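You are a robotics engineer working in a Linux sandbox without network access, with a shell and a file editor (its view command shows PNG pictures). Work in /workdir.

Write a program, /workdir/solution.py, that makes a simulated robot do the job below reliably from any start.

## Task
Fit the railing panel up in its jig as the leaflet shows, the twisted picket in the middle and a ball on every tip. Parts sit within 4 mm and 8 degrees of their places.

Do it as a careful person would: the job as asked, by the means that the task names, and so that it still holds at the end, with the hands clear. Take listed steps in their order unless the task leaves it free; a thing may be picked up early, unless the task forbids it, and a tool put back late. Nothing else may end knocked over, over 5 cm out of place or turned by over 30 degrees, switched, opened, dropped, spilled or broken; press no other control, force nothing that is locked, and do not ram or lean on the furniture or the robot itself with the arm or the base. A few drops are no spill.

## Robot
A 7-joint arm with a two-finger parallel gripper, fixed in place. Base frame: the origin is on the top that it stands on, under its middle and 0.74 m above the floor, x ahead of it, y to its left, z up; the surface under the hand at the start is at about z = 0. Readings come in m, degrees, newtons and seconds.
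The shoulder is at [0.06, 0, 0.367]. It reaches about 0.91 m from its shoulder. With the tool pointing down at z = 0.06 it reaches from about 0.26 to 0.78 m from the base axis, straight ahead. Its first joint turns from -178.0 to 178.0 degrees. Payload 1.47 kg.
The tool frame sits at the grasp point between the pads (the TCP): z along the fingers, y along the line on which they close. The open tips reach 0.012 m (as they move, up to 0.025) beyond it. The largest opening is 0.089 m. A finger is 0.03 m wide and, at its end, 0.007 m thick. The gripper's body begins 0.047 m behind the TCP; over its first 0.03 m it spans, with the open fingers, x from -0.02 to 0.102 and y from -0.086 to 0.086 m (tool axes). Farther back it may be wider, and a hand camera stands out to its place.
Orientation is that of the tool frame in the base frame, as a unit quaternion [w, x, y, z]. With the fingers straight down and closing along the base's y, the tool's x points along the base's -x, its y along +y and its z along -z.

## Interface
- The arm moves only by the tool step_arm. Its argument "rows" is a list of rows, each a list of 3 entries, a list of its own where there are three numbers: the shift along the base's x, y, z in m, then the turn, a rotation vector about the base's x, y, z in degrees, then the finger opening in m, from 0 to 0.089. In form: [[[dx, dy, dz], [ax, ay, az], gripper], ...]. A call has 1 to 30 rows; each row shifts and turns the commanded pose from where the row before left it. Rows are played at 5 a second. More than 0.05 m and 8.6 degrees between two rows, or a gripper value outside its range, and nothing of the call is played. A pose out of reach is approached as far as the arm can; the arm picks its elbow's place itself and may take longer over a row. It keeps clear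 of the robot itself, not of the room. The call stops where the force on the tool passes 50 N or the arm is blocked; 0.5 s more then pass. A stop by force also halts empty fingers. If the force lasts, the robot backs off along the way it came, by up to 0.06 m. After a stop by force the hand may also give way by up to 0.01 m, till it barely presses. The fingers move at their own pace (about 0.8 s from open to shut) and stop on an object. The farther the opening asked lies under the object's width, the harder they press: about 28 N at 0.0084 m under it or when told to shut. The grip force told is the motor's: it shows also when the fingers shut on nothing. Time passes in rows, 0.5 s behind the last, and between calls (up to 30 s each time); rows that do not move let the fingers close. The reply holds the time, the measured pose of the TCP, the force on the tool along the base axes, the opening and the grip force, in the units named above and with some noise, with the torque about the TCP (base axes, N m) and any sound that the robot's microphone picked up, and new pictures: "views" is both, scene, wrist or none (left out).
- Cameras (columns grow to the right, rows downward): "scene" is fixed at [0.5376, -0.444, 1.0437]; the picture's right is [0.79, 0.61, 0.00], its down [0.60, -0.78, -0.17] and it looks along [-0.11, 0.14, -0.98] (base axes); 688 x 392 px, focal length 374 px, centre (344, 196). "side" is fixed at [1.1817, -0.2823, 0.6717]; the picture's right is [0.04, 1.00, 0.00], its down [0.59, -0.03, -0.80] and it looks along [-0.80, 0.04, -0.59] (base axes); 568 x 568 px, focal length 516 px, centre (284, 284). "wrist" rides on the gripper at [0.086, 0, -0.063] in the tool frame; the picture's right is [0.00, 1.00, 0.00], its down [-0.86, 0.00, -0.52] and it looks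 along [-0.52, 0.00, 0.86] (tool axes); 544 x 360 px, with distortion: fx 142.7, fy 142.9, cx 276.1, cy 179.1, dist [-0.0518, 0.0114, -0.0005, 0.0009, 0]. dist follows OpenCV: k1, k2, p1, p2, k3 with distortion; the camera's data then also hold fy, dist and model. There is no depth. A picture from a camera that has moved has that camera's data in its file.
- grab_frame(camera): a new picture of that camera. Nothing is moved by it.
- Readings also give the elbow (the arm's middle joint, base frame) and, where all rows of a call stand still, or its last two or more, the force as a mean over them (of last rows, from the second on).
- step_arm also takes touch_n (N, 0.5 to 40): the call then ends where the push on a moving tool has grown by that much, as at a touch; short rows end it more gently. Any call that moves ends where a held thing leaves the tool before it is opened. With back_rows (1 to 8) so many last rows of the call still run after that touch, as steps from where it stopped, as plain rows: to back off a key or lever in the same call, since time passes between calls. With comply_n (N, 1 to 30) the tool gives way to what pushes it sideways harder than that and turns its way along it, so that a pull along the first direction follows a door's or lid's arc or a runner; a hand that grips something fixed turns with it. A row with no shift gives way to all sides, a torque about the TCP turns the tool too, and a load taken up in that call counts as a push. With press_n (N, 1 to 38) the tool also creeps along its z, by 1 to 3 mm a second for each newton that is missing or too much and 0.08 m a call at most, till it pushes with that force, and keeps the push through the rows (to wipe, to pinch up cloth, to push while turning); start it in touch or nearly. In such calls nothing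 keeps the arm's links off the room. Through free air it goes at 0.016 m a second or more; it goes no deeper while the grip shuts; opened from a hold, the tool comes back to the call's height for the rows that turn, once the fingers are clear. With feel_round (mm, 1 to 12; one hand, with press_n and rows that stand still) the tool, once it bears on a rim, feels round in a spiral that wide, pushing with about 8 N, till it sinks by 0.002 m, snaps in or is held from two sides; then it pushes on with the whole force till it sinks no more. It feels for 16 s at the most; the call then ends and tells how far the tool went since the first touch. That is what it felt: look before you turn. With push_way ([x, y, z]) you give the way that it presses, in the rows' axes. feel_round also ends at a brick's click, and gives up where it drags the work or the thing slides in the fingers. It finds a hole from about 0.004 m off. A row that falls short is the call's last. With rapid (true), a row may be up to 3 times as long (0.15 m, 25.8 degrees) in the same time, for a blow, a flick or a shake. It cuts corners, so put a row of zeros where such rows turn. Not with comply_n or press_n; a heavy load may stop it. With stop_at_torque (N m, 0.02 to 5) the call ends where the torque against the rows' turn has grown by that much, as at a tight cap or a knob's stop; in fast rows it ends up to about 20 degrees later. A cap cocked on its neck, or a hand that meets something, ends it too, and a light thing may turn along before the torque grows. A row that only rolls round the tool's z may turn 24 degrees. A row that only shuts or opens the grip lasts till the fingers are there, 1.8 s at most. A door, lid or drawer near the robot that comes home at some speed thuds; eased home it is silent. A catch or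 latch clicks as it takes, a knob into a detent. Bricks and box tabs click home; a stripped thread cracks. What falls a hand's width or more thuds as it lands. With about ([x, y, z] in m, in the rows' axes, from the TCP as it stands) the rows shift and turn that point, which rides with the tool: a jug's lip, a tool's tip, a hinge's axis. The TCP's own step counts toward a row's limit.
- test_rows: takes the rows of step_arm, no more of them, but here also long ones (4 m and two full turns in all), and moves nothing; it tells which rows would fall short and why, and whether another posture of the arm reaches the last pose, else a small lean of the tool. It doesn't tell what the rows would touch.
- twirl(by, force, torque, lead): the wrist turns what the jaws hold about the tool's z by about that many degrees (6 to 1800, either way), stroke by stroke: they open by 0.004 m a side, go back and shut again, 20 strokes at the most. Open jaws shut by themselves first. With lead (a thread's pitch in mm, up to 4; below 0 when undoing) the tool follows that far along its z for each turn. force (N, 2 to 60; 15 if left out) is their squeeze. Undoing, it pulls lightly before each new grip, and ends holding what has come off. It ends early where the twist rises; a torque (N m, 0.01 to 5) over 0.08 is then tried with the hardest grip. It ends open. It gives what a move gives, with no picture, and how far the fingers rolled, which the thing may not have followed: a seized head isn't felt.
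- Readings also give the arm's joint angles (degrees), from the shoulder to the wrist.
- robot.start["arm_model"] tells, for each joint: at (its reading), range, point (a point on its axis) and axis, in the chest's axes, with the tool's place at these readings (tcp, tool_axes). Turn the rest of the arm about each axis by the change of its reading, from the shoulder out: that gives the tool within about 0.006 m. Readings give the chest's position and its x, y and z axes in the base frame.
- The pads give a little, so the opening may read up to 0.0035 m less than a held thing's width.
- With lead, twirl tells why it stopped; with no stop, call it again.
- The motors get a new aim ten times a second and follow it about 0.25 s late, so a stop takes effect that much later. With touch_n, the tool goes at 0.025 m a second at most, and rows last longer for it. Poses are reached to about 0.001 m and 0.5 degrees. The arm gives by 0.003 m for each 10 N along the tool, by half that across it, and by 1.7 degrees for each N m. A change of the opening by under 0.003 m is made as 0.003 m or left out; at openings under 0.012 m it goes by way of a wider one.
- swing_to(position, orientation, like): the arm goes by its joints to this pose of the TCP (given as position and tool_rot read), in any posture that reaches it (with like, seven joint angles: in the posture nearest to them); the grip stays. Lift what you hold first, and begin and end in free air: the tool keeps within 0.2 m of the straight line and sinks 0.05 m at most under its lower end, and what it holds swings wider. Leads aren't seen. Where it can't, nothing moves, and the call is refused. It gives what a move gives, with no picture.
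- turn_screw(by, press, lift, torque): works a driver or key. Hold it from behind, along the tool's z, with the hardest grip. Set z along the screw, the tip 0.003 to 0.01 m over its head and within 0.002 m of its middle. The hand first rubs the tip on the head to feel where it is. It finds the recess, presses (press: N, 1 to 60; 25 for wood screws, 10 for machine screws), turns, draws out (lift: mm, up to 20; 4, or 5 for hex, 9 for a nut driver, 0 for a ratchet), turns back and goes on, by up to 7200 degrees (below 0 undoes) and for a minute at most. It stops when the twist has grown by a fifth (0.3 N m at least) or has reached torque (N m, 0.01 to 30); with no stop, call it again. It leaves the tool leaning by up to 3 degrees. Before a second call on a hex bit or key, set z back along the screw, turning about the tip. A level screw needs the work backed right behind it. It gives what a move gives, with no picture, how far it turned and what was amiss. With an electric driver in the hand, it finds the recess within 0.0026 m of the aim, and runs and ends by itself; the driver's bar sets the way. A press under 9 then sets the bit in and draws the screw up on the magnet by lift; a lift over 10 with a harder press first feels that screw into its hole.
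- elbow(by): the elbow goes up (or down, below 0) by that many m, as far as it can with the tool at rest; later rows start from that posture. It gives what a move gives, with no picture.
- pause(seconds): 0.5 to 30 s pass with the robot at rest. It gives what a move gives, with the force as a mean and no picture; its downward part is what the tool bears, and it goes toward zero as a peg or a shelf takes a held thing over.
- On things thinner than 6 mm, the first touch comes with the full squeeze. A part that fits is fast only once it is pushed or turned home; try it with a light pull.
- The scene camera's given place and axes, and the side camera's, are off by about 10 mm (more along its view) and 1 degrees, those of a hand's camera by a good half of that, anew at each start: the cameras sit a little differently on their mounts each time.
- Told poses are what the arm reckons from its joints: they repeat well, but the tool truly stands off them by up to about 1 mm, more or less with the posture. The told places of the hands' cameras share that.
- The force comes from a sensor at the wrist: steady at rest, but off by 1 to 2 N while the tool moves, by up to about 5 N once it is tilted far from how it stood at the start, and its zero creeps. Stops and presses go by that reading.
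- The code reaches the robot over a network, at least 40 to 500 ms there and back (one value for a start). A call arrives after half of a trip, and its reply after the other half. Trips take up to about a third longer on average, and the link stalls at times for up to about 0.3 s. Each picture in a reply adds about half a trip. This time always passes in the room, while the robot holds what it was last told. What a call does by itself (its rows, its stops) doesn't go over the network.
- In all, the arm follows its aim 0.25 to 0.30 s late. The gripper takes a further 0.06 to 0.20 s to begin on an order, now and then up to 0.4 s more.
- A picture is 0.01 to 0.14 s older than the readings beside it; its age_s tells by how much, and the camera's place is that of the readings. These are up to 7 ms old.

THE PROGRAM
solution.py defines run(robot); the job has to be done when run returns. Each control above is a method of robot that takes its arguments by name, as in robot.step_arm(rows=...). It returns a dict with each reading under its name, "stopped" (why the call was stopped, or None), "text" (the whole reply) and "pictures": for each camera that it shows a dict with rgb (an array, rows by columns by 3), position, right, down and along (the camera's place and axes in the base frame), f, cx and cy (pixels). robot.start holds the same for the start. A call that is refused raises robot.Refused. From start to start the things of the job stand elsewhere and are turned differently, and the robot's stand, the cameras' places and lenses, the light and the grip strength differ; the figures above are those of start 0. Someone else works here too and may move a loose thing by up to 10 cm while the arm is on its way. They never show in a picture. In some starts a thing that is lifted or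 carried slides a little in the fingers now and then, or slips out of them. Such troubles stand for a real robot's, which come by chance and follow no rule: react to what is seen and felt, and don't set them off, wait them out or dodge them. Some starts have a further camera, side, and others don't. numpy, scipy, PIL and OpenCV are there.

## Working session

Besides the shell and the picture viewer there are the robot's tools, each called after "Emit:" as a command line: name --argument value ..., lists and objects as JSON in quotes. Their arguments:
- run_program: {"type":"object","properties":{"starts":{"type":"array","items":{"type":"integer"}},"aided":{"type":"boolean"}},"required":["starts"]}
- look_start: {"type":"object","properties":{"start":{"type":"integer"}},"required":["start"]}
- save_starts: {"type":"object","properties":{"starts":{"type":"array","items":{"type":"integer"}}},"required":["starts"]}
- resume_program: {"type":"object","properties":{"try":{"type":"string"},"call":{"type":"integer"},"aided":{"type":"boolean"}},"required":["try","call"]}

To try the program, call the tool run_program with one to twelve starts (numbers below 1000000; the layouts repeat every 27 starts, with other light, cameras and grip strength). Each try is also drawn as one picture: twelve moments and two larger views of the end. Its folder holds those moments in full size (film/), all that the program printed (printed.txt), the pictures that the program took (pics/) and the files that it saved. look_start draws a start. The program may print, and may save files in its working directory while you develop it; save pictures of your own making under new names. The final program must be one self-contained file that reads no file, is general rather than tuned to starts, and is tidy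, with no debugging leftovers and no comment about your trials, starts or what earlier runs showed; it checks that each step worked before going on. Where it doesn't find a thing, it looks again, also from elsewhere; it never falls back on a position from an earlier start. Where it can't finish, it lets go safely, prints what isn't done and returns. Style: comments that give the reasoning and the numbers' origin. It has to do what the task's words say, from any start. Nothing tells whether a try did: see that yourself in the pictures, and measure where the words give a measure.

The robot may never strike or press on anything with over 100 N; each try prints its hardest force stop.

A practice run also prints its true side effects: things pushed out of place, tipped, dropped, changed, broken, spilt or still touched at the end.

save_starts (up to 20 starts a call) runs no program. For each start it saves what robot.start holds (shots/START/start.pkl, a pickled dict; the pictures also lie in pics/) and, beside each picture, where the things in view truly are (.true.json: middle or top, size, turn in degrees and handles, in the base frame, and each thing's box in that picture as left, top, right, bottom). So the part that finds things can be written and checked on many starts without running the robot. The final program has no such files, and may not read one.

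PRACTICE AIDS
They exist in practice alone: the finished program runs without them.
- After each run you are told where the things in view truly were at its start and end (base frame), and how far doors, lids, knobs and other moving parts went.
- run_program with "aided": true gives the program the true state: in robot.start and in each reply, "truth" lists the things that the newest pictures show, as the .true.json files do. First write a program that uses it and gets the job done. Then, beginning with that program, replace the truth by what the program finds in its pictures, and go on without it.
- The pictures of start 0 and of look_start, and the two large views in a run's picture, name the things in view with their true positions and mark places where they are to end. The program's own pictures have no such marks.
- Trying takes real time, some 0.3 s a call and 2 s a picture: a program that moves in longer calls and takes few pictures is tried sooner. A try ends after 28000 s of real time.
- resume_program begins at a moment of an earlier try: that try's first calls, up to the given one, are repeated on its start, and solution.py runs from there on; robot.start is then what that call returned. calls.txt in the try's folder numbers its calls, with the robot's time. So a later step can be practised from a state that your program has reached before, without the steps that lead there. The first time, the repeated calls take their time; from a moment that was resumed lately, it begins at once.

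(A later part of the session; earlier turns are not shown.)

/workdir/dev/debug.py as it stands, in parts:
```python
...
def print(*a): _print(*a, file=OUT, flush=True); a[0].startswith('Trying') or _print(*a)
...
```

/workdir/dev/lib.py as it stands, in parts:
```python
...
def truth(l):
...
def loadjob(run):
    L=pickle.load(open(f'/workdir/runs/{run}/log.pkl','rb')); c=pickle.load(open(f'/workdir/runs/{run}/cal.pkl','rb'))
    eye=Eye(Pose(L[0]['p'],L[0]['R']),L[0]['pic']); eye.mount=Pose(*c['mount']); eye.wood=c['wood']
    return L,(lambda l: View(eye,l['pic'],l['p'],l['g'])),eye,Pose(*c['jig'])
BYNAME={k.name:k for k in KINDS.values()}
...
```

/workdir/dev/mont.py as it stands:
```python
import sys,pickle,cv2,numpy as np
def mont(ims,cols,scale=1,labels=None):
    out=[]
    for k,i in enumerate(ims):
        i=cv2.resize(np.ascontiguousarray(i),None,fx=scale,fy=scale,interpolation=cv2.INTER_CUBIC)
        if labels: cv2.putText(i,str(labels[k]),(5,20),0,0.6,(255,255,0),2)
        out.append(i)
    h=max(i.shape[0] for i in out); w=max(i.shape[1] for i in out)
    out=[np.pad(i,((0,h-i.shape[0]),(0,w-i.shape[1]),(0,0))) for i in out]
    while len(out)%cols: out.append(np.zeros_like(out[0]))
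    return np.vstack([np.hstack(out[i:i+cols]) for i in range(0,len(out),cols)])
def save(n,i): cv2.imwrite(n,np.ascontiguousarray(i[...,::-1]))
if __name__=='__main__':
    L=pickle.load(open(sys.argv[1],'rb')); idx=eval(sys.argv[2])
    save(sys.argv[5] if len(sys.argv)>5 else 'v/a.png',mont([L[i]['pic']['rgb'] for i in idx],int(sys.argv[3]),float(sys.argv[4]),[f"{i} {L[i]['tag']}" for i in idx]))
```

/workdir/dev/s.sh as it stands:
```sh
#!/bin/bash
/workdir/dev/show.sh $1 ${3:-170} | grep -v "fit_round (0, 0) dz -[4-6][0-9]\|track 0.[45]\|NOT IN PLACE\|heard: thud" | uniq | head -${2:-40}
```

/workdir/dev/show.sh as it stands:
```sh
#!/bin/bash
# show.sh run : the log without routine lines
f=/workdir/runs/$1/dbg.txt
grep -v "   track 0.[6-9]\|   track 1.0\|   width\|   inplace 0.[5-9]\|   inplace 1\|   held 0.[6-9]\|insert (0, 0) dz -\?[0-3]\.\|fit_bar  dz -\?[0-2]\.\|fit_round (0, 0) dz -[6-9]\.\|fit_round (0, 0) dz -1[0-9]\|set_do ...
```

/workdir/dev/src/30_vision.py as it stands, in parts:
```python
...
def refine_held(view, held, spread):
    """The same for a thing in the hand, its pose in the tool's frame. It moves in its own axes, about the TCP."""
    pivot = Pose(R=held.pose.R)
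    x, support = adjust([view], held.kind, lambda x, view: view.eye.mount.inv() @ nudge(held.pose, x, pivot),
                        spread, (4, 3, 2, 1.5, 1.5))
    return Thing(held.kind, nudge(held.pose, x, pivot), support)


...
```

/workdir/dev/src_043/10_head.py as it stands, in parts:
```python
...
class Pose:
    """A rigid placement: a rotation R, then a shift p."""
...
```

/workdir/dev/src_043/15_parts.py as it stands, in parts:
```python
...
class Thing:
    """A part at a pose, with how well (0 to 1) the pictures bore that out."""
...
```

```bash
cd /workdir; for r in 176 165 178 184 169 203; do echo "== $r"; dev/s.sh 045_start$r 45 150 | grep -v "track 0.3\|held 0.5\|held 1.0\|jig \[\|fitted up"; grep -A7 "FETCH.*flat" runs/045_start$r/dbg.txt | grep "FETCH.*flat\|width\|set_down\|holes\|held" | sed 's/  */ /g' | awk '/holes/{if(h++%3)next}1' | cut -c1-130 | sed 's/^/     /' ; done 2>&1 | cut -c1-150 | head -130
```

```text
== 176
[c74 v21] LAID 1s flat [ 273 -410 4] 1.00
[c93 v24] LAID 0s large[ 530 -164 32] 1.00
[c109 v27] LAID 0s shoe[ 590 -164 12] 1.00
[c443 v97] END t=850 cpu=59
     [c57 v18] FETCH t=133 flat [ 342 -471 11](z0.80 h176) 0.70 cost 35 [ 372 -473 25] y176 l0
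     [c61 v19] track 0.78 holes 0.64 roll -36 d [-0.4 -0.2 0. ] err[-0.1 0.3 -0.3] tilt 36
     [c65 v21] width 24.8
     [c72 v21] set_down dz 2.5 [ 252 -433 29] y30 l-0
     [c279 v62] FETCH t=553 flat [ 273 -410 4] 1.00 cost 9 [ 273 -410 25] y210 l0
     [c283 v63] track 0.98 holes 0.97 roll 0 d [ 0. -0.3 0. ] err[-0.1 0.8 0. ] tilt 0
     [c287 v65] width 24.8
     [c291 v66] held 0.56 d [ 1.4 0. -1.8] [-0.1 1.2 0.3] err[2.1 0.3 2. ] tilt 0
== 165
[c33 v13] UNSEEN punched flat rail [0.346, -0.471, 0.011] -4.0 39
Trying again: the tube rail is not where it was
[c59 v24] ROUND 17s kept 12 of 13; missing 0; tube [ 386 -377 10] 0.80; flat [ 346 -471 11](z0.77 h176) 0.63
[c99 v32] LAID 1s flat [ 390 -391 4] 1.00
[c119 v35] LAID 0s large[ 530 -164 34] 1.00
[c130 v38] STOP swing_to the held thing left the tool
Trying again: the held thing left the tool
[c162 v49] ROUND 20s kept 11 of 12; missing 0; flat [ 392 -395 4] 0.76; end p[ 406 -418 10](z0.00 h162) 0.76
[c162 v49] UNSEEN end post [0.406, -0.414, 0.017] 70.0 93
[c185 v54] FETCH t=395 end p[ 406 -418 10](z0.00 h162) 0.76 cost 20 [ 404 -417 36] y162 l8
[c201 v57] set_down dz -7.0 [ 427 -484 29] y180 l8
[c203 v57] LAID 1s end p[ 430 -484 10](z0.00 h-180) 1.00
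[c251 v66] fit_bar dz 4.2 [ 379 -264 189] y360 l42
[c255 v66] insert (0, 0) dz 4.0 [ 366 -264 168] y0 l43
[c523 v122] END t=979 cpu=102
     [c82 v29] FETCH t=198 flat [ 346 -471 11](z0.77 h176) 0.63 cost 35 [ 376 -473 25] y176 l0
     [c86 v30] track 0.77 holes 0.62 roll -38 d [-0.3 0.3 0.1] err[-0.2 0.5 -0.2] tilt 39
     [c90 v32] width 24.4
     [c97 v32] set_down dz -1.2 [ 360 -401 26] y1 l-0
     [c358 v87] FETCH t=699 flat [ 392 -395 4] 0.76 cost 5 [ 392 -395 25] y181 l0
     [c362 v88] track 0.96 holes 0.93 roll 0 d [-0.3 0.4 0. ] err[ 0.3 -0.2 0. ] tilt 0
     [c366 v90] width 24.7
     [c370 v91] held 0.68 d [-0.2 0. -0.6] [-0. 0.2 -0. ] err[-0.1 -0.6 0.4] tilt 0
== 178
Trying again: the flat rail rests otherwise than it seemed
[c74 v22] LAID 1s flat [ 274 -410 4] 1.00
[c91 v25] LAID 0s shoe[ 550 -164 12] 1.00
[c107 v28] LAID 0s shoe[ 530 -364 12] 1.00
[c253 v61] STOP step_arm stopped in row 1: the held thing left the tool
[c282 v72] ROUND 3s kept 6 of 6; missing 0; shoe[ 548 -177 12] 0.99
[c417 v100] STOP step_arm stopped in row 5: the held thing left the tool
[c447 v111] ROUND 3s kept 1 of 1; missing 0; small[ 676 -299 13](z0.00 h-75) 0.91
[c447 v111] FETCH t=853 small[ 676 -299 13](z0.00 h-75) 0.91 cost 33 [ 676 -301 37] y270 l8
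Trying again: the small ball rests otherwise than it seemed
[c470 v115] LAID 0s small[ 590 -164 30] 1.00
[c479 v118] STOP step_arm stopped in row 4: the held thing left the tool
[c480 v118] STOP step_arm stopped in row 1: the held thing left the tool
[c509 v129] ROUND 4s kept 1 of 1; missing 0; small[ 593 -173 29] 1.00
[c577 v144] END t=1086 cpu=79
     [c52 v18] FETCH t=130 flat [ 510 -473 13](z0.00 h8) 0.73 cost 5 [ 510 -473 39] y188 l0
     [c57 v19] track 0.79 holes 0.57 roll 37 d [ 0.5 -0.3 -0.3] err[ 0.4 -0.2 1.2] tilt 37
     [c57 v19] FETCH t=139 flat [ 510 -473 12](z0.80 h8) 0.79 cost 27 [ 507 -474 30] y188 l22
     [c64 v22] track 0.80 holes 0.61 roll 37 d [ 0.1 0.2 -0. ] err[-0.2 -0.4 1.2] tilt 37
     [c65 v22] width 24.1
     [c72 v22] set_down dz -0.5 [ 286 -418 32] y30 l16
     [c308 v77] FETCH t=616 flat [ 274 -410 4] 1.03 cost 9 [ 274 -410 25] y210 l0
     [c317 v80] track 0.60 holes 0.48 roll 0 d [-0.4 -0. 0. ] err[-0.4 -0.3 0. ] tilt 0
     [c318 v80] width 24.8
     [c322 v81] held 0.78 d [ 0.1 0. -1.5] [-0. -0.1 0.1] err[ 0.5 -0.1 2.1] tilt 0
== 184
[c62 v21] STOP step_arm stopped in row 4: the held thing left the tool
[c82 v29] ROUND 11s kept 12 of 12; missing 0; large[ 650 -308 36] 0.99
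[c99 v32] LAID 0s large[ 550 -363 34] 1.00
[c114 v35] LAID 0s large[ 670 -163 34] 1.00
[c130 v38] LAID 1s shoe[ 510 -163 12] 1.00
[c236 v58] inplace 0.49 twisted picket [ 0.8 -0.2 0.1]
[c478 v108] END t=934 cpu=71
     [c313 v73] FETCH t=635 flat [ 511 -445 16] 0.92 cost 4 [ 511 -445 36] y181 l0
     [c318 v74] track 0.90 holes 0.79 roll -0 d [-0.2 0.3 0.3] err[0.9 0.3 1.7] tilt 3
     [c322 v76] width 25.0
     [c327 v77] held 0.74 d [-0.5 0. 0.4] [0. 0. 0.] err[0.3 0.3 1.1] tilt 0
== 169
[c74 v21] LAID 0s small[ 529 -364 31] 1.00
[c89 v24] LAID 0s large[ 569 -164 36] 1.00
[c227 v53] fit_round (0, 0) dz -1.4 [ 496 -265 211] y39 l1
[c232 v53] fit_round (0, 0) dz -70.8 [ 496 -265 142] y116 l1
[c244 v57] track 0.05 d [-0.7 0.1 0. ] err[-64.9 26.6 1.8] tilt 0
Trying again: the shoe is not where it was
[c264 v65] ROUND 2s kept 6 of 6; missing 0; shoe[ 642 -413 13] 1.00
[c264 v65] FETCH t=616 shoe[ 642 -413 13] 1.00 cost 12 [ 641 -412 29] y102 l8
[c448 v105] END t=1020 cpu=61
     [c290 v70] FETCH t=685 flat [ 512 -455 18] 0.95 cost 4 [ 512 -455 38] y180 l0
     [c295 v71] track 0.98 holes 0.96 roll 0 d [0.2 0.5 0.1] err[0.1 0.3 2.1] tilt 3
     [c299 v73] width 24.9
     [c304 v74] held 0.76 d [ 0.1 0. -0.1] [-0. -0. 0.1] err[ 0.4 -0.5 2.4] tilt 0
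== 203
[c69 v21] set_down dz 17.2 [ 279 -485 43] y360 l-0
Trying again: something is in the way of the flat rail
[c94 v29] ROUND 10s kept 12 of 12; missing 0; flat [ 341 -473 13](z0.00 h176) 0.65
[c111 v32] LAID 1s flat [ 369 -391 4] 1.00
[c127 v35] LAID 0s large[ 529 -165 34] 1.00
[c145 v38] LAID 0s shoe[ 589 -165 12] 1.00
[c279 v67] fit_round (0, 0) dz -70.0 [ 494 -265 143] y113 l1
[c328 v77] insert (0, 0) dz 23.7 [ 426 -265 213] y180 l-0
[c332 v77] insert (1, 0) dz 15.6 [ 428 -265 205] y180 l-1
[c337 v77] insert (-1, 0) dz 24.1 [ 424 -267 214] y180 l-1
[c343 v77] insert (0, 1) dz 24.1 [ 427 -264 214] y181 l-0
[c347 v77] insert (0, -1) dz 24.4 [ 426 -268 214] y180 l-1
[c351 v77] insert (2, 0) dz 5.5 [ 429 -265 195] y180 l-0
[c500 v108] END t=1074 cpu=72
     [c56 v18] FETCH t=146 flat [ 342 -472 11](z0.81 h176) 0.68 cost 35 [ 371 -474 25] y176 l0
     [c60 v19] track 0.72 holes 0.57 roll -36 d [-0.2 0.3 0. ] err[-0.7 -0.3 -0.3] tilt 36
     [c64 v21] width 24.8
     [c69 v21] set_down dz 17.2 [ 279 -485 43] y360 l-0
     [c94 v29] FETCH t=224 flat [ 341 -473 13](z0.00 h176) 0.65 cost 5 [ 341 -473 39] y176 l0
     [c98 v30] track 0.91 holes 0.00 roll 89 d [0.2 0.7 0. ] err[-0.8 -0. -0.5] tilt 90
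     [c102 v32] width 8.2
     [c109 v32] set_down dz -0.2 [ 369 -403 31] y360 l-0
     [c311 v73] FETCH t=707 flat [ 369 -391 4] 1.00 cost 5 [ 369 -391 25] y180 l0
     [c315 v74] track 0.94 holes 0.94 roll 0 d [-1.9 -0.8 0. ] err[ 0. -0.1 0. ] tilt 0
     [c319 v76] width 24.8
     [c323 v77] held 0.74 d [ 3.8 0. -4.3] [-0.1 0.7 0.4] err[ 3.1 -0.2 4. ] tilt 0
```

```bash
cd /workdir/dev; sed -n 63,73p ../runs/045_start203/joints.txt | cut -c1-120; sed -n 64,70p ../runs/045_start176/joints.txt | cut -c1-120; cat > t61.py <<'E'
# held rails: error in the plane for several priors
from lib import *
import os
res={}
for run in sorted(os.listdir('/workdir/runs')):
    if run[:3]<'037' or not os.path.exists(f'/workdir/runs/{run}/cal.pkl'): continue
    L,mk,eye,jig=loadjob(run)
    for i,l in enumerate(L):
        if l['tag']=='measure' and 'rail' in l['held'][0]:
            n,p,R=l['held']; h=Thing(BYNAME[n],Pose(p,R)); v=mk(l); tr=[t for t in truth(l) if t.kind is h.kind]
            if not tr: continue
            c=np.array(tr[0].t['centre']); out=[]
            e0=(v.tool(h.middle)-c)*1000
            for k,s in enumerate((3,1.5,1,.5)):
                seen=refine_held(v,h,(1.5,.5,s,.3,3,.5)); m=seen.middle*[1,0,1]+h.middle*[0,1,0]; e=(v.tool(m)-c)*1000
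                out.append('%4.1f %4.1f (%4.1f %.2f)'%(e[0],e[2],(m-h.middle)[2]*1000,seen.score)); res.setdefault((n,s),[]).append(e[0])
            res.setdefault((n,0),[]).append(e0[0])
            if max(abs(res[n,s][-1]) for s in (3,1.5,1,.5,0))>1.4: print(run[:3],run[9:],i,n[:4],'prior %4.1f %4.1f |'%(e0[0],e0[2]),' | '.join(out),flush=True)
    del L
for k,v in sorted(res.items()): print(k,len(v),'mean %.2f rms %.2f max %.1f'%(np.mean(v),np.sqrt(np.mean(np.square(v))),np.abs(v).max()))
E
export OMP_NUM_THREADS=1; python3 t61.py
```

```text
63 step_arm 162.4 [ 372 -474   26] [-56  47   0 102   1  30 -53]  g36.7
64 step_arm 164.9 [ 372 -474   26] [-56  47   0 102   1  30 -53]  g24.8
65 step_arm 166.6 [ 372 -473   65] [-56  42  -1 104   0  35 -53]  g24.8
66 step_arm 168.0 [ 372 -473   65] [-56  42   0 104   1  34 -53]  g24.8
67 swing_to 172.3 [ 278 -485   65] [-66  37   0 113  -1  30 115] [-1  0  1  0 -1  0  0] g8.2
68 step_arm 173.3 [ 279 -486   43] [-66  40   0 112   0  27 114]  g8.2
69 step_arm 174.7 [ 279 -485   43] [-66  40   0 112   0  27 114]  g8.2
70 step_arm 176.1 [ 279 -484   72] [-65  36  -1 114   0  31 114]  g8.2
71 step_arm 177.2 [ 279 -484   72] [-65  36  -1 113   0  31 114]  g8.2
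72 swing_to 181.5 [ 372 -473   73] [-56  41   0 104   0  35 -52] [0 0 0 0 0 0 0] g8.2
73 step_arm 182.6 [ 372 -474   65] [-56  42   0 104   0  34 -53]  g8.2
64 step_arm 148.0 [ 372 -473   25] [-56  47   0 102   1  30 -53]  g36.7
65 step_arm 150.3 [ 372 -473   25] [-56  47   0 102   1  30 -53]  g24.8
66 step_arm 151.9 [ 372 -473   65] [-56  42   0 104   1  34 -53]  g8.0
67 step_arm 154.1 [ 372 -473  186] [-56  28  -1 104   1  48 -53]  g8.0
68 swing_to 156.3 [ 314 -458  170] [-60  38  -1  88  -1  76  16] [ 1  0 -1  0  0  0  0] g8.0
69 swing_to 158.6 [ 252 -433  186] [-65  48   1  72  -4 104  86] [-1  0  1  0 -1  0  0] g8.0
70 step_arm 160.2 [ 251 -433   66] [-64  60  -1  71  -3  92  86]  g8.0
037 55 73 flat prior  1.6  1.7 |  1.3  1.6 ( 0.1 0.75) |  1.3  1.6 ( 0.1 0.75) |  1.3  1.6 ( 0.1 0.75) |  1.3  1.6 ( 0.1 0.75)
037 60 27 tube prior -1.8 -0.6 | -0.3  2.2 (-2.8 0.71) | -0.4  2.1 (-2.7 0.72) | -0.4  2.0 (-2.6 0.72) | -0.7  1.3 (-1.9 0.65)
038 56 17 tube prior 64.5 16.0 | 62.0 17.5 (-1.4 0.13) | 62.0 17.4 (-1.3 0.14) | 62.2 17.1 (-1.0 0.12) | 63.2 16.0 ( 0.1 0.13)
038 56 18 tube prior 66.8 12.8 | 66.3 12.1 ( 0.7 0.46) | 67.1 13.1 (-0.2 0.41) | 67.1 13.0 (-0.1 0.41) | 67.0 12.9 (-0.0 0.38)
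038 56 19 tube prior 66.9 14.1 | 68.0 14.3 (-0.3 0.33) | 67.9 14.2 (-0.2 0.34) | 67.9 14.2 (-0.2 0.33) | 67.7 14.0 (-0.0 0.35)
038 56 20 tube prior 66.8 15.5 | 67.7 14.1 ( 1.3 0.30) | 68.0 14.3 ( 1.1 0.30) | 68.7 14.9 ( 0.4 0.30) | 69.1 15.2 ( 0.1 0.30)
038 67 27 tube prior  1.7  0.4 |  2.0  1.3 (-0.9 0.81) |  2.0  1.3 (-0.9 0.82) |  2.0  1.3 (-0.9 0.83) |  1.9  1.1 (-0.7 0.82)
038 69 17 tube prior  1.7  2.4 |  1.6  2.6 (-0.2 0.69) |  1.6  2.6 (-0.2 0.69) |  1.6  2.6 (-0.2 0.69) |  1.6  2.6 (-0.2 0.69)
039 103 28 tube prior  1.2  0.0 |  1.6  1.2 (-1.2 0.77) |  1.6  1.2 (-1.2 0.77) |  1.6  1.2 (-1.2 0.77) |  1.5  1.0 (-1.0 0.77)
039 83 17 tube prior -1.6 -0.5 |  0.5  1.7 (-2.2 0.82) |  0.5  1.7 (-2.1 0.82) |  0.4  1.6 (-2.1 0.82) |  0.2  1.3 (-1.8 0.81)
039 83 74 flat prior -1.4 -0.3 | -0.4  1.5 (-1.8 0.89) | -0.5  1.4 (-1.7 0.89) | -0.6  1.3 (-1.6 0.89) | -1.0  0.8 (-1.1 0.88)
040 103 46 flat prior  1.9  1.1 |  1.5  0.6 ( 0.5 0.72) |  1.5  0.6 ( 0.5 0.72) |  1.5  0.6 ( 0.5 0.72) |  1.5  0.7 ( 0.4 0.71)
041 110 93 flat prior -1.1 -0.4 |  2.6  3.7 (-4.1 0.76) |  2.2  3.4 (-3.8 0.75) |  0.4  2.0 (-2.4 0.73) | -1.1  0.3 (-0.7 0.67)
041 124 126 flat prior -0.8 -0.5 |  2.1  3.1 (-3.6 0.84) |  1.9  2.9 (-3.4 0.84) |  0.1  1.6 (-2.1 0.81) | -1.1  0.4 (-0.9 0.71)
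041 129 79 flat prior  0.1  1.4 |  3.0  4.1 (-2.7 0.66) |  0.8  3.1 (-1.7 0.66) |  0.7  3.0 (-1.5 0.67) |  0.2  2.2 (-0.8 0.62)
042 128 60 flat prior -1.7 -0.1 | -0.3  1.9 (-2.0 0.87) | -0.4  1.8 (-1.9 0.88) | -0.6  1.6 (-1.7 0.87) | -1.3  1.0 (-1.1 0.85)
042 138 73 flat prior -0.4  0.7 |  2.4  4.0 (-3.3 0.83) |  2.2  3.8 (-3.1 0.82) |  0.1  2.4 (-1.7 0.83) | -0.5  1.5 (-0.8 0.77)
045 176 66 flat prior  0.6  0.2 |  2.1  2.0 (-1.8 0.56) |  2.0  1.8 (-1.7 0.56) |  1.9  1.6 (-1.4 0.56) |  1.5  0.9 (-0.7 0.57)
045 203 77 flat prior -0.7 -0.3 |  3.2  4.0 (-4.3 0.74) |  2.7  3.6 (-3.9 0.77) |  0.5  1.7 (-2.0 0.70) | -0.9 -0.0 (-0.3 0.74)
('flat rail', 0) 39 mean 0.04 rms 0.77 max 1.9
('flat rail', 0.5) 39 mean -0.03 rms 0.74 max 1.5
('flat rail', 1) 39 mean 0.24 rms 0.65 max 1.9
('flat rail', 1.5) 39 mean 0.47 rms 0.98 max 2.7
('flat rail', 3) 39 mean 0.57 rms 1.16 max 3.2
('tube rail', 0) 45 mean 5.99 rms 19.76 max 66.9
('tube rail', 0.5) 45 mean 6.21 rms 19.92 max 69.1
('tube rail', 1) 45 mean 6.25 rms 19.84 max 68.7
('tube rail', 1.5) 45 mean 6.25 rms 19.79 max 68.0
('tube rail', 3) 45 mean 6.24 rms 19.71 max 68.0
```

```bash
cd /workdir; ls dev dev/src; wc -l dev/src/*.py; cat dev/mk.sh; grep -n "def measure" -A90 dev/src/*.py | head -200
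```

```text
dev:
ba1.pkl
ba1.py
ba2.pkl
ba2.py
base.py
col.py
collect.py
debug.py
e1.py
e2.py
e3.py
e4.py
e5.py
ed.py
eng.py
exp1.py
exp2.py
f1.py
f2.py
final_043.py
fk.py
gfit.py
lay.py
lib.py
mk.sh
mont.py
o.png
opt.py
post.py
res.py
s.sh
show.sh
src
src_029
src_043
t1.py
t10.py
t11.py
t12.py
t13.py
t14.py
t15.py
t16.py
t17.py
t18.py
t19.py
t2.py
t20.py
t21.py
t22.py
t23.py
t24.py
t25.py
t26.py
t27.py
t28.py
t29.py
t3.py
t30.py
t31.py
t32.py
t33.py
t34.py
t35.py
t36.py
t37.py
t38.py
t39.py
t4.py
t40.py
t41.py
t42.py
t43.py
t44.py
t45.py
t46.py
t47.py
t48.py
t49.py
t5.py
t50.py
t51.py
t52.py
t53.py
t54.py
t55.py
t56.py
t57.py
t58.py
t59.py
t6.py
t60.py
t61.py
t7.py
t8.py
t9.py
vis0.py

dev/src:
10_head.py
15_parts.py
20_arm.py
30_vision.py
35_find.py
38_room.py
40_job.py
   72 dev/src/10_head.py
  151 dev/src/15_parts.py
  164 dev/src/20_arm.py
  344 dev/src/30_vision.py
  322 dev/src/35_find.py
  270 dev/src/38_room.py
  570 dev/src/40_job.py
 1893 total
#!/bin/bash
cd /workdir; cat dev/src/*.py $@ > solution.py; python3 -m pyflakes solution.py 2>/dev/null; python3 -c "import ast;ast.parse(open('solution.py').read())"; wc -l solution.py
dev/src/40_job.py:300:    def measure(self):
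dev/src/40_job.py-301-        """Update where the held thing sits. Returns False if the picture does not bear it out.
dev/src/40_job.py-302-
dev/src/40_job.py-303-        Between the pads it can sink, and swing about the jaws' line; along that line they keep it centred.
dev/src/40_job.py-304-        """
dev/src/40_job.py-305-        view = self.look()
dev/src/40_job.py-306-        self.check_hold()
dev/src/40_job.py-307-        # A bar is seen nearly end on, which tells nothing of how far it has sunk.
dev/src/40_job.py-308-        seen = refine_held(view, self.held, (1.5, 0.5, 0.5 if self.held.kind in BARS else 3, 0.3, 3, 0.5))
dev/src/40_job.py-309-        if seen.score > 0.45:
dev/src/40_job.py-310-            self.held.pose = seen.pose.moved((self.held.middle - seen.middle) * EY)
dev/src/40_job.py-311-        return seen.score > 0.45
dev/src/40_job.py-312-
dev/src/40_job.py-313-    def release(self):
dev/src/40_job.py-314-        arm = self.arm
dev/src/40_job.py-315-        arm.jaws(arm.width + 0.014)
dev/src/40_job.py-316-        self.held = None
dev/src/40_job.py-317-        # Upwards in the plane of the pads: a rolled hand would else lift what leans on its lower finger.
dev/src/40_job.py-318-        across = arm.aim.R[:, 1]
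dev/src/40_job.py-319-        arm.travel(arm.drawn_in(arm.aim.moved(0.06 * (EZ - across[2] * across)), arm.angles), step=0.015)
dev/src/40_job.py-320-
dev/src/40_job.py-321-    def is_handy(self, thing, room):
dev/src/40_job.py-322-        """Whether a thing can be taken, in that room, in a way that gets it nearer to being fitted."""
dev/src/40_job.py-323-        fallen = not thing.upright and thing.kind not in RAILS
dev/src/40_job.py-324-        options = [option for option in (slanted_grips if fallen else grips)(thing) if option[0] < 20]
dev/src/40_job.py-325-        return self.rank(thing, options, room)[0][0] < 20
dev/src/40_job.py-326-
dev/src/40_job.py-327-    def set_down(self, avoid=None):
dev/src/40_job.py-328-        """Leave the held thing on the nearest bare spot from which it will be handy, well off `avoid`."""
dev/src/40_job.py-329-        arm, survey, kind, grip = self.arm, self.survey, self.held.kind, self.held.pose
dev/src/40_job.py-330-        waits = kind in (FLAT, *FITTINGS)  # It may have to wait for the bars, which travel in lanes beside the jig.
dev/src/40_job.py-331-        now, later = self.room(), self.room(steps=STEPS if waits else None)
dev/src/40_job.py-332-        spots = [spot for spot in survey.grid[::10, ::10][now.across[0][::10, ::10] > 0.03]
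dev/src/40_job.py-333-                 if not waits or max(np.abs(self.jig.inv()(spot)[:2]) - [0.23, 0.095]) > 0]
dev/src/40_job.py-334-        # A spot that led nowhere may have something in the way that the pictures do not show.
dev/src/40_job.py-335-        spots = [spot for spot in spots if (not avoid or avoid.distance(spot) > 0.12)
dev/src/40_job.py-336-                 and all(np.linalg.norm(spot - used) > 0.03 for used in self.spots_used)]
dev/src/40_job.py-337-        # The arm works best up to 0.62 m from its base.
dev/src/40_job.py-338-        here = arm.aim(self.held.middle) * [1, 1, 0]
dev/src/40_job.py-339-        here *= min(1, 0.62 / np.linalg.norm(here))
dev/src/40_job.py-340-        spots.sort(key=lambda spot: np.linalg.norm(spot - here))
dev/src/40_job.py-341-        axes = [self.jig.R @ turn(EZ, yaw) @ setting_axes(self.held) for yaw in range(0, 360, 30)]
dev/src/40_job.py-342-        axes.sort(key=lambda R: np.linalg.norm(rotvec(R @ arm.aim.R.T)))
dev/src/40_job.py-343-        for spot, R in product(spots[:250], axes):
dev/src/40_job.py-344-            thing = resting(kind, spot, R @ grip.R)
dev/src/40_job.py-345-            pose, thing = thing.pose @ grip.inv(), tumbled(thing)
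dev/src/40_job.py-346-            if (now.clearance(thing.points * [1, 1, 0]).min() > (0.025 if kind in FITTINGS else 0.012)
dev/src/40_job.py-347-                    and now.ease_along([[pose.moved(z * EZ) for z in (0.04, 0, 0.06)]], arm.width + 0.014) >= 1
dev/src/40_job.py-348-                    and self.is_handy(thing, later)):
dev/src/40_job.py-349-                break
dev/src/40_job.py-350-        else:
dev/src/40_job.py-351-            raise Mishap(f"there is no room to set the {kind.name} down")
dev/src/40_job.py-352-        self.spots_used.append(spot)
dev/src/40_job.py-353-        self.cruise(pose.moved(0.04 * EZ))
dev/src/40_job.py-354-        arm.travel(pose.moved(0.012 * EZ))
dev/src/40_job.py-355-        arm.feel(-0.02 * EZ, 3)
dev/src/40_job.py-356-        self.check_hold()
dev/src/40_job.py-357-        if arm.pose.p[2] > pose.p[2] + 0.009:
dev/src/40_job.py-358-            raise Mishap(f"something is in the way of the {kind.name}")
dev/src/40_job.py-359-        self.release()
dev/src/40_job.py-360-        self.laid = thing
dev/src/40_job.py-361-        self.loose.append(thing)
dev/src/40_job.py-362-
dev/src/40_job.py-363-    def recover(self):
dev/src/40_job.py-364-        """After a mishap: put back what is still held, and back away with open jaws."""
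dev/src/40_job.py-365-        arm = self.arm
dev/src/40_job.py-366-        if self.held and arm.holds:
dev/src/40_job.py-367-            arm.go(arm.aim.moved(0.03 * EZ), step=0.01)
dev/src/40_job.py-368-            path = [pose @ self.held.pose.inv() for pose in self.way_back]
dev/src/40_job.py-369-            self.cruise(path[0])
dev/src/40_job.py-370-            arm.follow(path[1:-1])
dev/src/40_job.py-371-            arm.go(path[-1], step=0.004, pace=4, touch_n=6)
dev/src/40_job.py-372-        if arm.holds:
dev/src/40_job.py-373-            arm.jaws(arm.width + 0.014)
dev/src/40_job.py-374-        self.held = None
dev/src/40_job.py-375-        arm.go(arm.drawn_in(arm.aim.moved(-0.05 * arm.aim.R[:, 2]), arm.angles), step=0.015)
dev/src/40_job.py-376-
dev/src/40_job.py-377-    # ---- Fitting ---------------------------------------------------------------------------
dev/src/40_job.py-378-
dev/src/40_job.py-379-    def holding(self, position, yaw):
dev/src/40_job.py-380-        """The tool's pose that holds the part upright at that place, turned so against the jig."""
dev/src/40_job.py-381-        return Pose(position, self.jig.R @ turn(EZ, yaw)) @ self.held.pose.inv()
dev/src/40_job.py-382-
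dev/src/40_job.py-383-    def insert(self, goal, yaw, step, slack):
dev/src/40_job.py-384-        """Lower a rail or bar to its place; it is in if it comes within `slack` of the full depth.
dev/src/40_job.py-385-
dev/src/40_job.py-386-        It starts 28 mm up, for 20 mm of engagement and room for what it may have sunk in the jaws.
dev/src/40_job.py-387-        """
dev/src/40_job.py-388-        arm, home = self.arm, self.holding(goal, yaw)
dev/src/40_job.py-389-        for peck in PECKS:
dev/src/40_job.py-390-            above = home.moved(self.jig.R @ [*(step * np.array(peck)), 0.028])
```

```bash
cd /workdir; cat dev/src/10_head.py dev/src/15_parts.py dev/src/20_arm.py
```

```text
"""Fit up the railing panel in its jig, in the order of the leaflet."""

from collections import Counter, namedtuple
from functools import cached_property, lru_cache
from itertools import cycle, product

import cv2
import numpy as np
from scipy.ndimage import gaussian_filter1d
from scipy.spatial.transform import Rotation

MM = 0.001
EX, EY, EZ = np.eye(3)


def unit(v):
    return v / np.linalg.norm(v, axis=-1, keepdims=True)


def turn(axis, degrees):
    return Rotation.from_rotvec(np.radians(degrees) * np.asarray(axis, float)).as_matrix()


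def rotvec(R):
    """The rotation vector of a matrix, in degrees."""
    return Rotation.from_matrix(R).as_rotvec(degrees=True)


def heading(v):
    return np.degrees(np.arctan2(v[1], v[0]))


def wrap(angle, period=360.0):
    return (angle + period / 2) % period - period / 2


class Pose:
    """A rigid placement: a rotation R, then a shift p."""

    def __init__(self, p=(0, 0, 0), R=np.eye(3)):
        self.p, self.R = np.array(p, float), np.array(R, float)

    def __matmul__(self, other):
        return Pose(self.p + self.R @ other.p, self.R @ other.R)

    def __call__(self, points):
        return self.p + np.asarray(points, float) @ self.R.T

    def inv(self):
        return Pose(-self.p @ self.R, self.R.T)

    def moved(self, shift):
        return Pose(self.p + shift, self.R)

    def at(self, z):
        return Pose([self.p[0], self.p[1], z], self.R)


def hand(yaw, lean=0.0):
    """Tool axes for fingers that point down, with the camera facing the heading `yaw`.

    A positive lean swings the finger tips towards the camera's side, which raises the camera.
    """
    return turn(EZ, yaw) @ turn(EY, lean) @ np.diag([-1.0, 1.0, -1.0])


class Mishap(Exception):
    """A step did not work out; the caller looks again and decides how to go on."""


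class Misjudged(Mishap):
    """A closer look has changed the plan. Nothing has been touched."""


# --------------------------------------------------------------------------------------------
# The parts. Sizes in mm, measured in close pictures and by the grip.
# --------------------------------------------------------------------------------------------

Solid = namedtuple("Solid", "shape middle half")  # shape: box, rod (along z), ball or hole


class Kind:
    """A sort of part: its colour, its width between the jaws and the solids that make it up."""

    def __init__(self, name, colour, width, solids):
        self.name, self.colour, self.width, self.solids = name, colour, width, solids


def solid(shape, half_x, half_y, bottom, top, x=0.0):
    return Solid(shape, np.array([x, 0, (bottom + top) / 2]) * MM,
                 np.array([half_x, half_y, (top - bottom) / 2]) * MM)


def rail_kind(name, width, height):
    holes = [solid("hole", 6, 6, height / 2 - 2, height / 2, x=65 * i) for i in range(-2, 3)]
    return Kind(name, "steel", width * MM,
                [solid("box", 150, width / 2, -height / 2, height / 2)] + holes)


def bar_kind(name, width, *waist):
    # Both ends taper from 12 to 7 mm square over their last 4 mm.
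    return Kind(name, "iron", width * MM,
                [solid("box", 6, 6, -86, 86), solid("box", 3.5, 3.5, -90, 90), *waist])


def ball_kind(name, colour, radius, centre):
    return Kind(name, colour, 2 * radius * MM,
                [solid("ball", radius, radius, centre - radius, centre + radius),
                 solid("rod", 12, 12, 0, 12), solid("rod", 8.5, 8.5, 12, 20)])


# Rails lie along their x and bars along their z, both about their middles.
# Shoes and balls have their origin in the middle of the face that they stand on.
JIG = Kind("jig", "blue", 0.08, [solid("box", 180, 40, 0, 8)])
TUBE = rail_kind("tube rail", 30, 20)
FLAT = rail_kind("flat rail", 25, 8)
POST = bar_kind("end post", 20, solid("box", 10, 10, -70, 70))
PLAIN = bar_kind("plain picket", 12)
TWISTED = bar_kind("twisted picket", 16, solid("rod", 7.5, 7.5, -58, 58))
SHOE = Kind("shoe", "black", 0.029, [solid("rod", 10, 10, 0, 23),
                                     solid("rod", 14.5, 14.5, 1, 9.5), solid("rod", 11.5, 11.5, 13, 21)])
LARGE = ball_kind("large ball", "silver", 18, 34)
SMALL = ball_kind("small ball", "gold", 12, 29)
RAILS, BARS, FITTINGS = (TUBE, FLAT), (POST, PLAIN, TWISTED), (SHOE, LARGE, SMALL)


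def alike(kind):
    """The two sorts of picket are sought as one."""
    return PLAIN if kind is TWISTED else kind


PITCH = 65 * MM  # from hole to hole
# Heights over the table in the finished panel.
JIG_TOP, TUBE_TOP, FLAT_TOP, TIP = 0.008, 0.028, 0.176, 0.188


def surface(part):
    """Points that span a solid, at most about 15 mm apart."""
    if part.shape in ("box", "hole"):
        points = list(product(*(np.linspace(-1, 1, 2 + int(h / 0.008)) for h in part.half)))
    else:
        levels = np.linspace(-1, 1, 9 if part.shape == "ball" else 2)
        radii = np.sqrt(1 - levels ** 2) if part.shape == "ball" else np.ones(2)
        points = [turn(EZ, angle) @ [r, 0, z] for r, z in zip(radii, levels) for angle in range(0, 360, 30)]
    return part.middle + part.half * np.array(points)


SURFACES = {kind.name: [surface(part) for part in kind.solids] for kind in (JIG, *RAILS, *BARS, *FITTINGS)}


class Thing:
    """A part at a pose, with how well (0 to 1) the pictures bore that out."""

    def __init__(self, kind, pose, score=1.0):
        self.kind, self.pose, self.score = kind, pose, score

    @property
    def middle(self):
        return self.pose(self.kind.solids[0].middle)

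    @property
    def points(self):
        return self.pose(np.vstack(SURFACES[self.kind.name]))

    @property
    def bulk(self):
        """The middle of the box round it."""
        return (self.points.min(0) + self.points.max(0)) / 2

    @property
    def upright(self):
        """Within 15 degrees of the way it is fitted; the jaws square up that much."""
        return self.pose.R[2, 2] > 0.966

    @property
    def on_end(self):
        return abs(self.axis[2]) > 0.8

    @property
    def on_edge(self):
        return self.kind in RAILS and abs(self.pose.R[2, 1]) > 0.8

    @property
    def axis(self):
        """The direction of its length."""
        return self.pose.R[:, 0 if self.kind in RAILS else 2]

    def line(self, count):
        """Points from end to end of a rail or bar."""
        return self.middle + np.linspace(-1, 1, count)[:, None] * max(self.kind.solids[0].half) * self.axis

    def distance(self, point):
        return np.linalg.norm(self.points - point, axis=1).min()

    def meets(self, point):
        """Whether the point lies within 4 mm of the box round its first solid."""
        _, middle, half = self.kind.solids[0]
        return np.all(np.abs(self.pose.inv()(point) - middle) < half + 0.004)


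def resting(kind, spot, R):
    """A part with those axes that rests on a level face, the middle of its first solid over that spot."""
    pose = Pose(spot - R @ kind.solids[0].middle, R)
    return Thing(kind, pose.moved((spot[2] - Thing(kind, pose).points[:, 2].min()) * EZ))


def laid_along(kind, middle, axis, roll=0):
    """A rail or bar along that line, rolled from level by so many degrees, but not sunk into the table."""
    across = unit(np.cross(EZ, axis))
    R = np.column_stack([axis, across, np.cross(axis, across)]) @ turn(EX, roll) @ turn(EY, 90 * (kind in BARS))
    return Thing(kind, Pose(middle - min(Thing(kind, Pose(middle, R)).points[:, 2].min(), 0) * EZ, R))


def lying(kind, direction):
    """Axes of a shoe or ball on its side, its foot towards that heading."""
    # The large ball's sphere is 6 mm thicker than its collar, 34 mm along, which raises it by 10 degrees.
    # A shoe rests on its flange alone, or 12 degrees farther over with its head down too.
    return turn(EZ, direction) @ turn(EY, {LARGE: -80, SMALL: -90, SHOE: -96}[kind])


def rests(kind):
    """The ways a shoe or ball can rest: standing, on its side or, a shoe only, on its head."""
    return [np.eye(3), *(lying(kind, direction) for direction in range(0, 360, 45))] + [turn(EX, 180)] * (kind is SHOE)


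# --------------------------------------------------------------------------------------------
# Moving
# --------------------------------------------------------------------------------------------

def tip_reach(opening):
    """How far the finger tips lie beyond the TCP: 24.5 mm shut, 12 mm wide open."""
    return 0.0245 - 1.58 * opening ** 2


def between(start, goal, step, pace):
    """Poses from start to goal, both included, at most `step` m and `pace` degrees apart."""
    shift, spin = goal.p - start.p, rotvec(goal.R @ start.R.T)
    count = int(np.ceil(max(np.linalg.norm(shift) / step, np.linalg.norm(spin) / pace, 1e-6)))
    return [Pose(start.p + t * shift, turn(spin, t) @ start.R) for t in np.linspace(0, 1, count + 1)]


class Arm:
    """Moves in absolute poses: short ways by rows, long ways by the joints.

    Over long rows the robot lets its elbow drift sideways, as far as the wall. So the posture at the
    end of every long move is worked out here, with the elbow up.
    """

    # How firmly each joint is kept at its first guess: the third turns the elbow, the fifth the forearm.
    STIFFNESS = np.array([0, 0, 2e-3, 0, 1e-4, 0, 0])

    def __init__(self, robot):
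        self.robot = robot
        self.read(robot.start)
        self.aim = self.first_pose = self.pose
        self.opening = min(self.width, 0.089)
        model = robot.start["arm_model"]
        self.joints = list(zip(np.add(robot.start["chest position"], model["point"]),
                               unit(np.array(model["axis"])), model["at"]))
        self.least, self.most = np.array(model["range"]).T
        # The elbow is straight at 23 degrees; 34 leave 3 mm of reach. Bent farther than this, elbow and
        # wrist bring the hand close to the arm. Near the last joint's stop, rows swing the elbow out.
        self.least[3:], self.most[3:] = (34, -130, -65, -170), (168, 130, 150, 170)

    def read(self, reply):
        w, x, y, z = reply["tool_rot"]
        self.reply = reply
        self.pose = Pose(reply["position"], Rotation.from_quat([x, y, z, w]).as_matrix())
        self.angles, self.width = np.array(reply["joint angles"]), reply["grip_width"]

    @property
    def holds(self):
        """The jaws have stopped well short of the opening asked."""
        return self.width > self.opening + 0.003

    def chain(self, postures):
        """For rows of joint angles: a point on each joint's axis, those axes, the TCP and the tool's axes."""
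        p, R, points, axes = np.zeros((len(postures), 3)), np.eye(3), [], []
        for (point, axis, first), angles in zip(self.joints, postures.T):
            points.append(p + R @ point)
            R = R @ turn(axis, angles[:, None] - first)
            axes.append(R @ axis)
            p = points[-1] - R @ point
        return np.stack(points, 1), np.stack(axes, 1), p + R @ self.first_pose.p, R @ self.first_pose.R

    def postures(self, poses, like=None):
        """Joint angles for each pose, near `like` or else with the elbow up. Out of reach, the elbow is straight."""
        tcp, tool = np.array([pose.p for pose in poses]), np.array([pose.R for pose in poses])
        if like is None:  # Face the wrist, 0.27 m behind the TCP, and bend as for work on the table.
            azimuth = heading((tcp - 0.27 * tool[:, :, 2]).T)
            like = np.tile([0.0, 20, 0, 110, 0, 45, 0], (len(poses), 1))
            like[:, 0], like[:, 6] = azimuth, wrap(azimuth - heading(tool[:, :, 1].T) - 90)
        angles = np.broadcast_to(like, (len(poses), 7)).copy()
        for _ in range(25):  # Damped Newton steps, in which 0.3 m count as much as a radian.
            points, axes, p, R = self.chain(angles)
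            slopes = np.dstack([np.cross(axes, p[:, None] - points) / 0.3, axes])
            miss = np.hstack([np.degrees(tcp - p) / 0.3, rotvec(tool @ R.transpose(0, 2, 1))])
            step = np.linalg.solve(slopes @ slopes.transpose(0, 2, 1) + np.diag(self.STIFFNESS + 1e-3),
                                   slopes @ miss[..., None] - (self.STIFFNESS * (angles - like))[..., None])[..., 0]
            angles += step / np.maximum(np.abs(step).max(1, keepdims=True) / 20, 1)
            angles[:, 3] = np.maximum(angles[:, 3], 25)
            if np.abs(step).max() < 0.3:
                break
        angles[np.abs(miss).max(1) > 1, 3] = 23
        angles[:, 6] = wrap(angles[:, 6])
        return angles

    def leeway(self, postures):
        """How many degrees each posture is from the nearest end of a joint's range."""
        return np.minimum(postures - self.least, self.most - postures).min(1)

    def drawn_in(self, pose, like=None):
        """The pose, moved towards the base as far as it takes to be well within reach."""
        poses = [pose.moved(-k * unit(pose.p * [1, 1, 0])) for k in np.arange(0, 0.2, 0.004)]
        return poses[np.argmax(self.postures(poses, like)[:, 3] > self.least[3] + 7)]

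    def go(self, *goals, step=0.035, pace=8.0, rest=0, views="none", **options):
        """Pass through the poses, then stand for `rest` rows. Returns why it stopped, or None."""
        rows = []
        for goal in goals:
            poses, self.aim = between(self.aim, goal, step, pace), goal
            rows += [[(b.p - a.p).tolist(), rotvec(b.R @ a.R.T).tolist(), self.opening]
                     for a, b in zip(poses, poses[1:])]
        rows += [[[0, 0, 0], [0, 0, 0], self.opening]] * rest
        while rows:
            batch, rows = rows[:30], rows[30:]
            self.read(self.robot.step_arm(rows=batch, views="none" if rows else views, **options))
            stopped = self.reply["stopped"] or next((key for key in self.reply if "out of reach" in key), None)
            if stopped:
                self.aim = self.pose
                return stopped
        return None

    def travel(self, *goals, **options):
        """A move through free air: any stop is a mishap."""
        stopped = self.go(*goals, **options)
        if stopped:
            raise Mishap(stopped)

    def rise(self, z, **options):
        """Go up to that height, and in towards the base if the reach calls for it."""
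        self.travel(self.drawn_in(self.aim.at(max(z, self.aim.p[2])), self.angles), **options)

    def swing(self, goal, posture=None, stride=45):
        """Go by the joints, all in step; in strides, so that the robot has no other way to choose."""
        posture = self.postures([goal])[0] if posture is None else posture
        way = np.linspace(self.angles, posture, 2 + int(np.abs(posture - self.angles)[:6].max() / stride))[1:]
        for pose, like in zip([*map(Pose, *self.chain(way)[2:])][:-1] + [goal], way):
            x, y, z, w = Rotation.from_matrix(pose.R).as_quat()
            try:
                self.read(self.robot.swing_to(position=pose.p.tolist(), orientation=[w, x, y, z], like=like.tolist()))
            except self.robot.Refused as refusal:
                raise Mishap(refusal) from None
            self.aim = self.pose if self.reply["stopped"] else pose
            if self.reply["stopped"]:
                raise Mishap(self.reply["stopped"])

    def follow(self, poses):
        """Go by the joints through poses that lie close together."""
        for pose in poses:
            self.swing(pose, self.postures([pose], self.angles)[0])

    def settle(self, goal):
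        """Reach a pose closely: the joints stick by up to 1 mm, so aim off by what is missing."""
        self.travel(goal, rest=2)
        for _ in range(3):
            miss, skew = (goal.p - self.pose.p) * [1, 1, 0], goal.R @ self.pose.R.T
            if np.linalg.norm(miss) < 0.5 * MM and np.linalg.norm(rotvec(skew)) < 0.4:
                break
            self.travel(Pose(self.aim.p + miss, skew @ self.aim.R), rest=2)

    def feel(self, shift, force, step=2 * MM, **options):
        """Shift the tool until it meets that force. Returns True if it did."""
        return bool(self.go(self.aim.moved(shift), step=step, touch_n=force, **options))

    def twist(self, point, degrees):
        """Turn about the vertical through a point of the tool, pushing down with 3 N. Returns True if it jams."""
        rows = [[[0, 0, 0], [0, 0, 2 * int(np.sign(degrees))], self.opening]] * int(abs(degrees) / 2)
        jam = {"stop_at_torque": 0.06} if degrees > 0 else {}
        self.read(self.robot.step_arm(rows=rows, about=(self.pose.R @ point * [1, 1, 0]).tolist(),
                                      press_n=3, push_way=[0, 0, -1], **jam))
        self.aim = self.pose
        return bool(self.reply["stopped"])

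    def jaws(self, opening, **options):
        self.opening = float(np.clip(opening, 0, 0.089))
        self.go(rest=4, **options)
```

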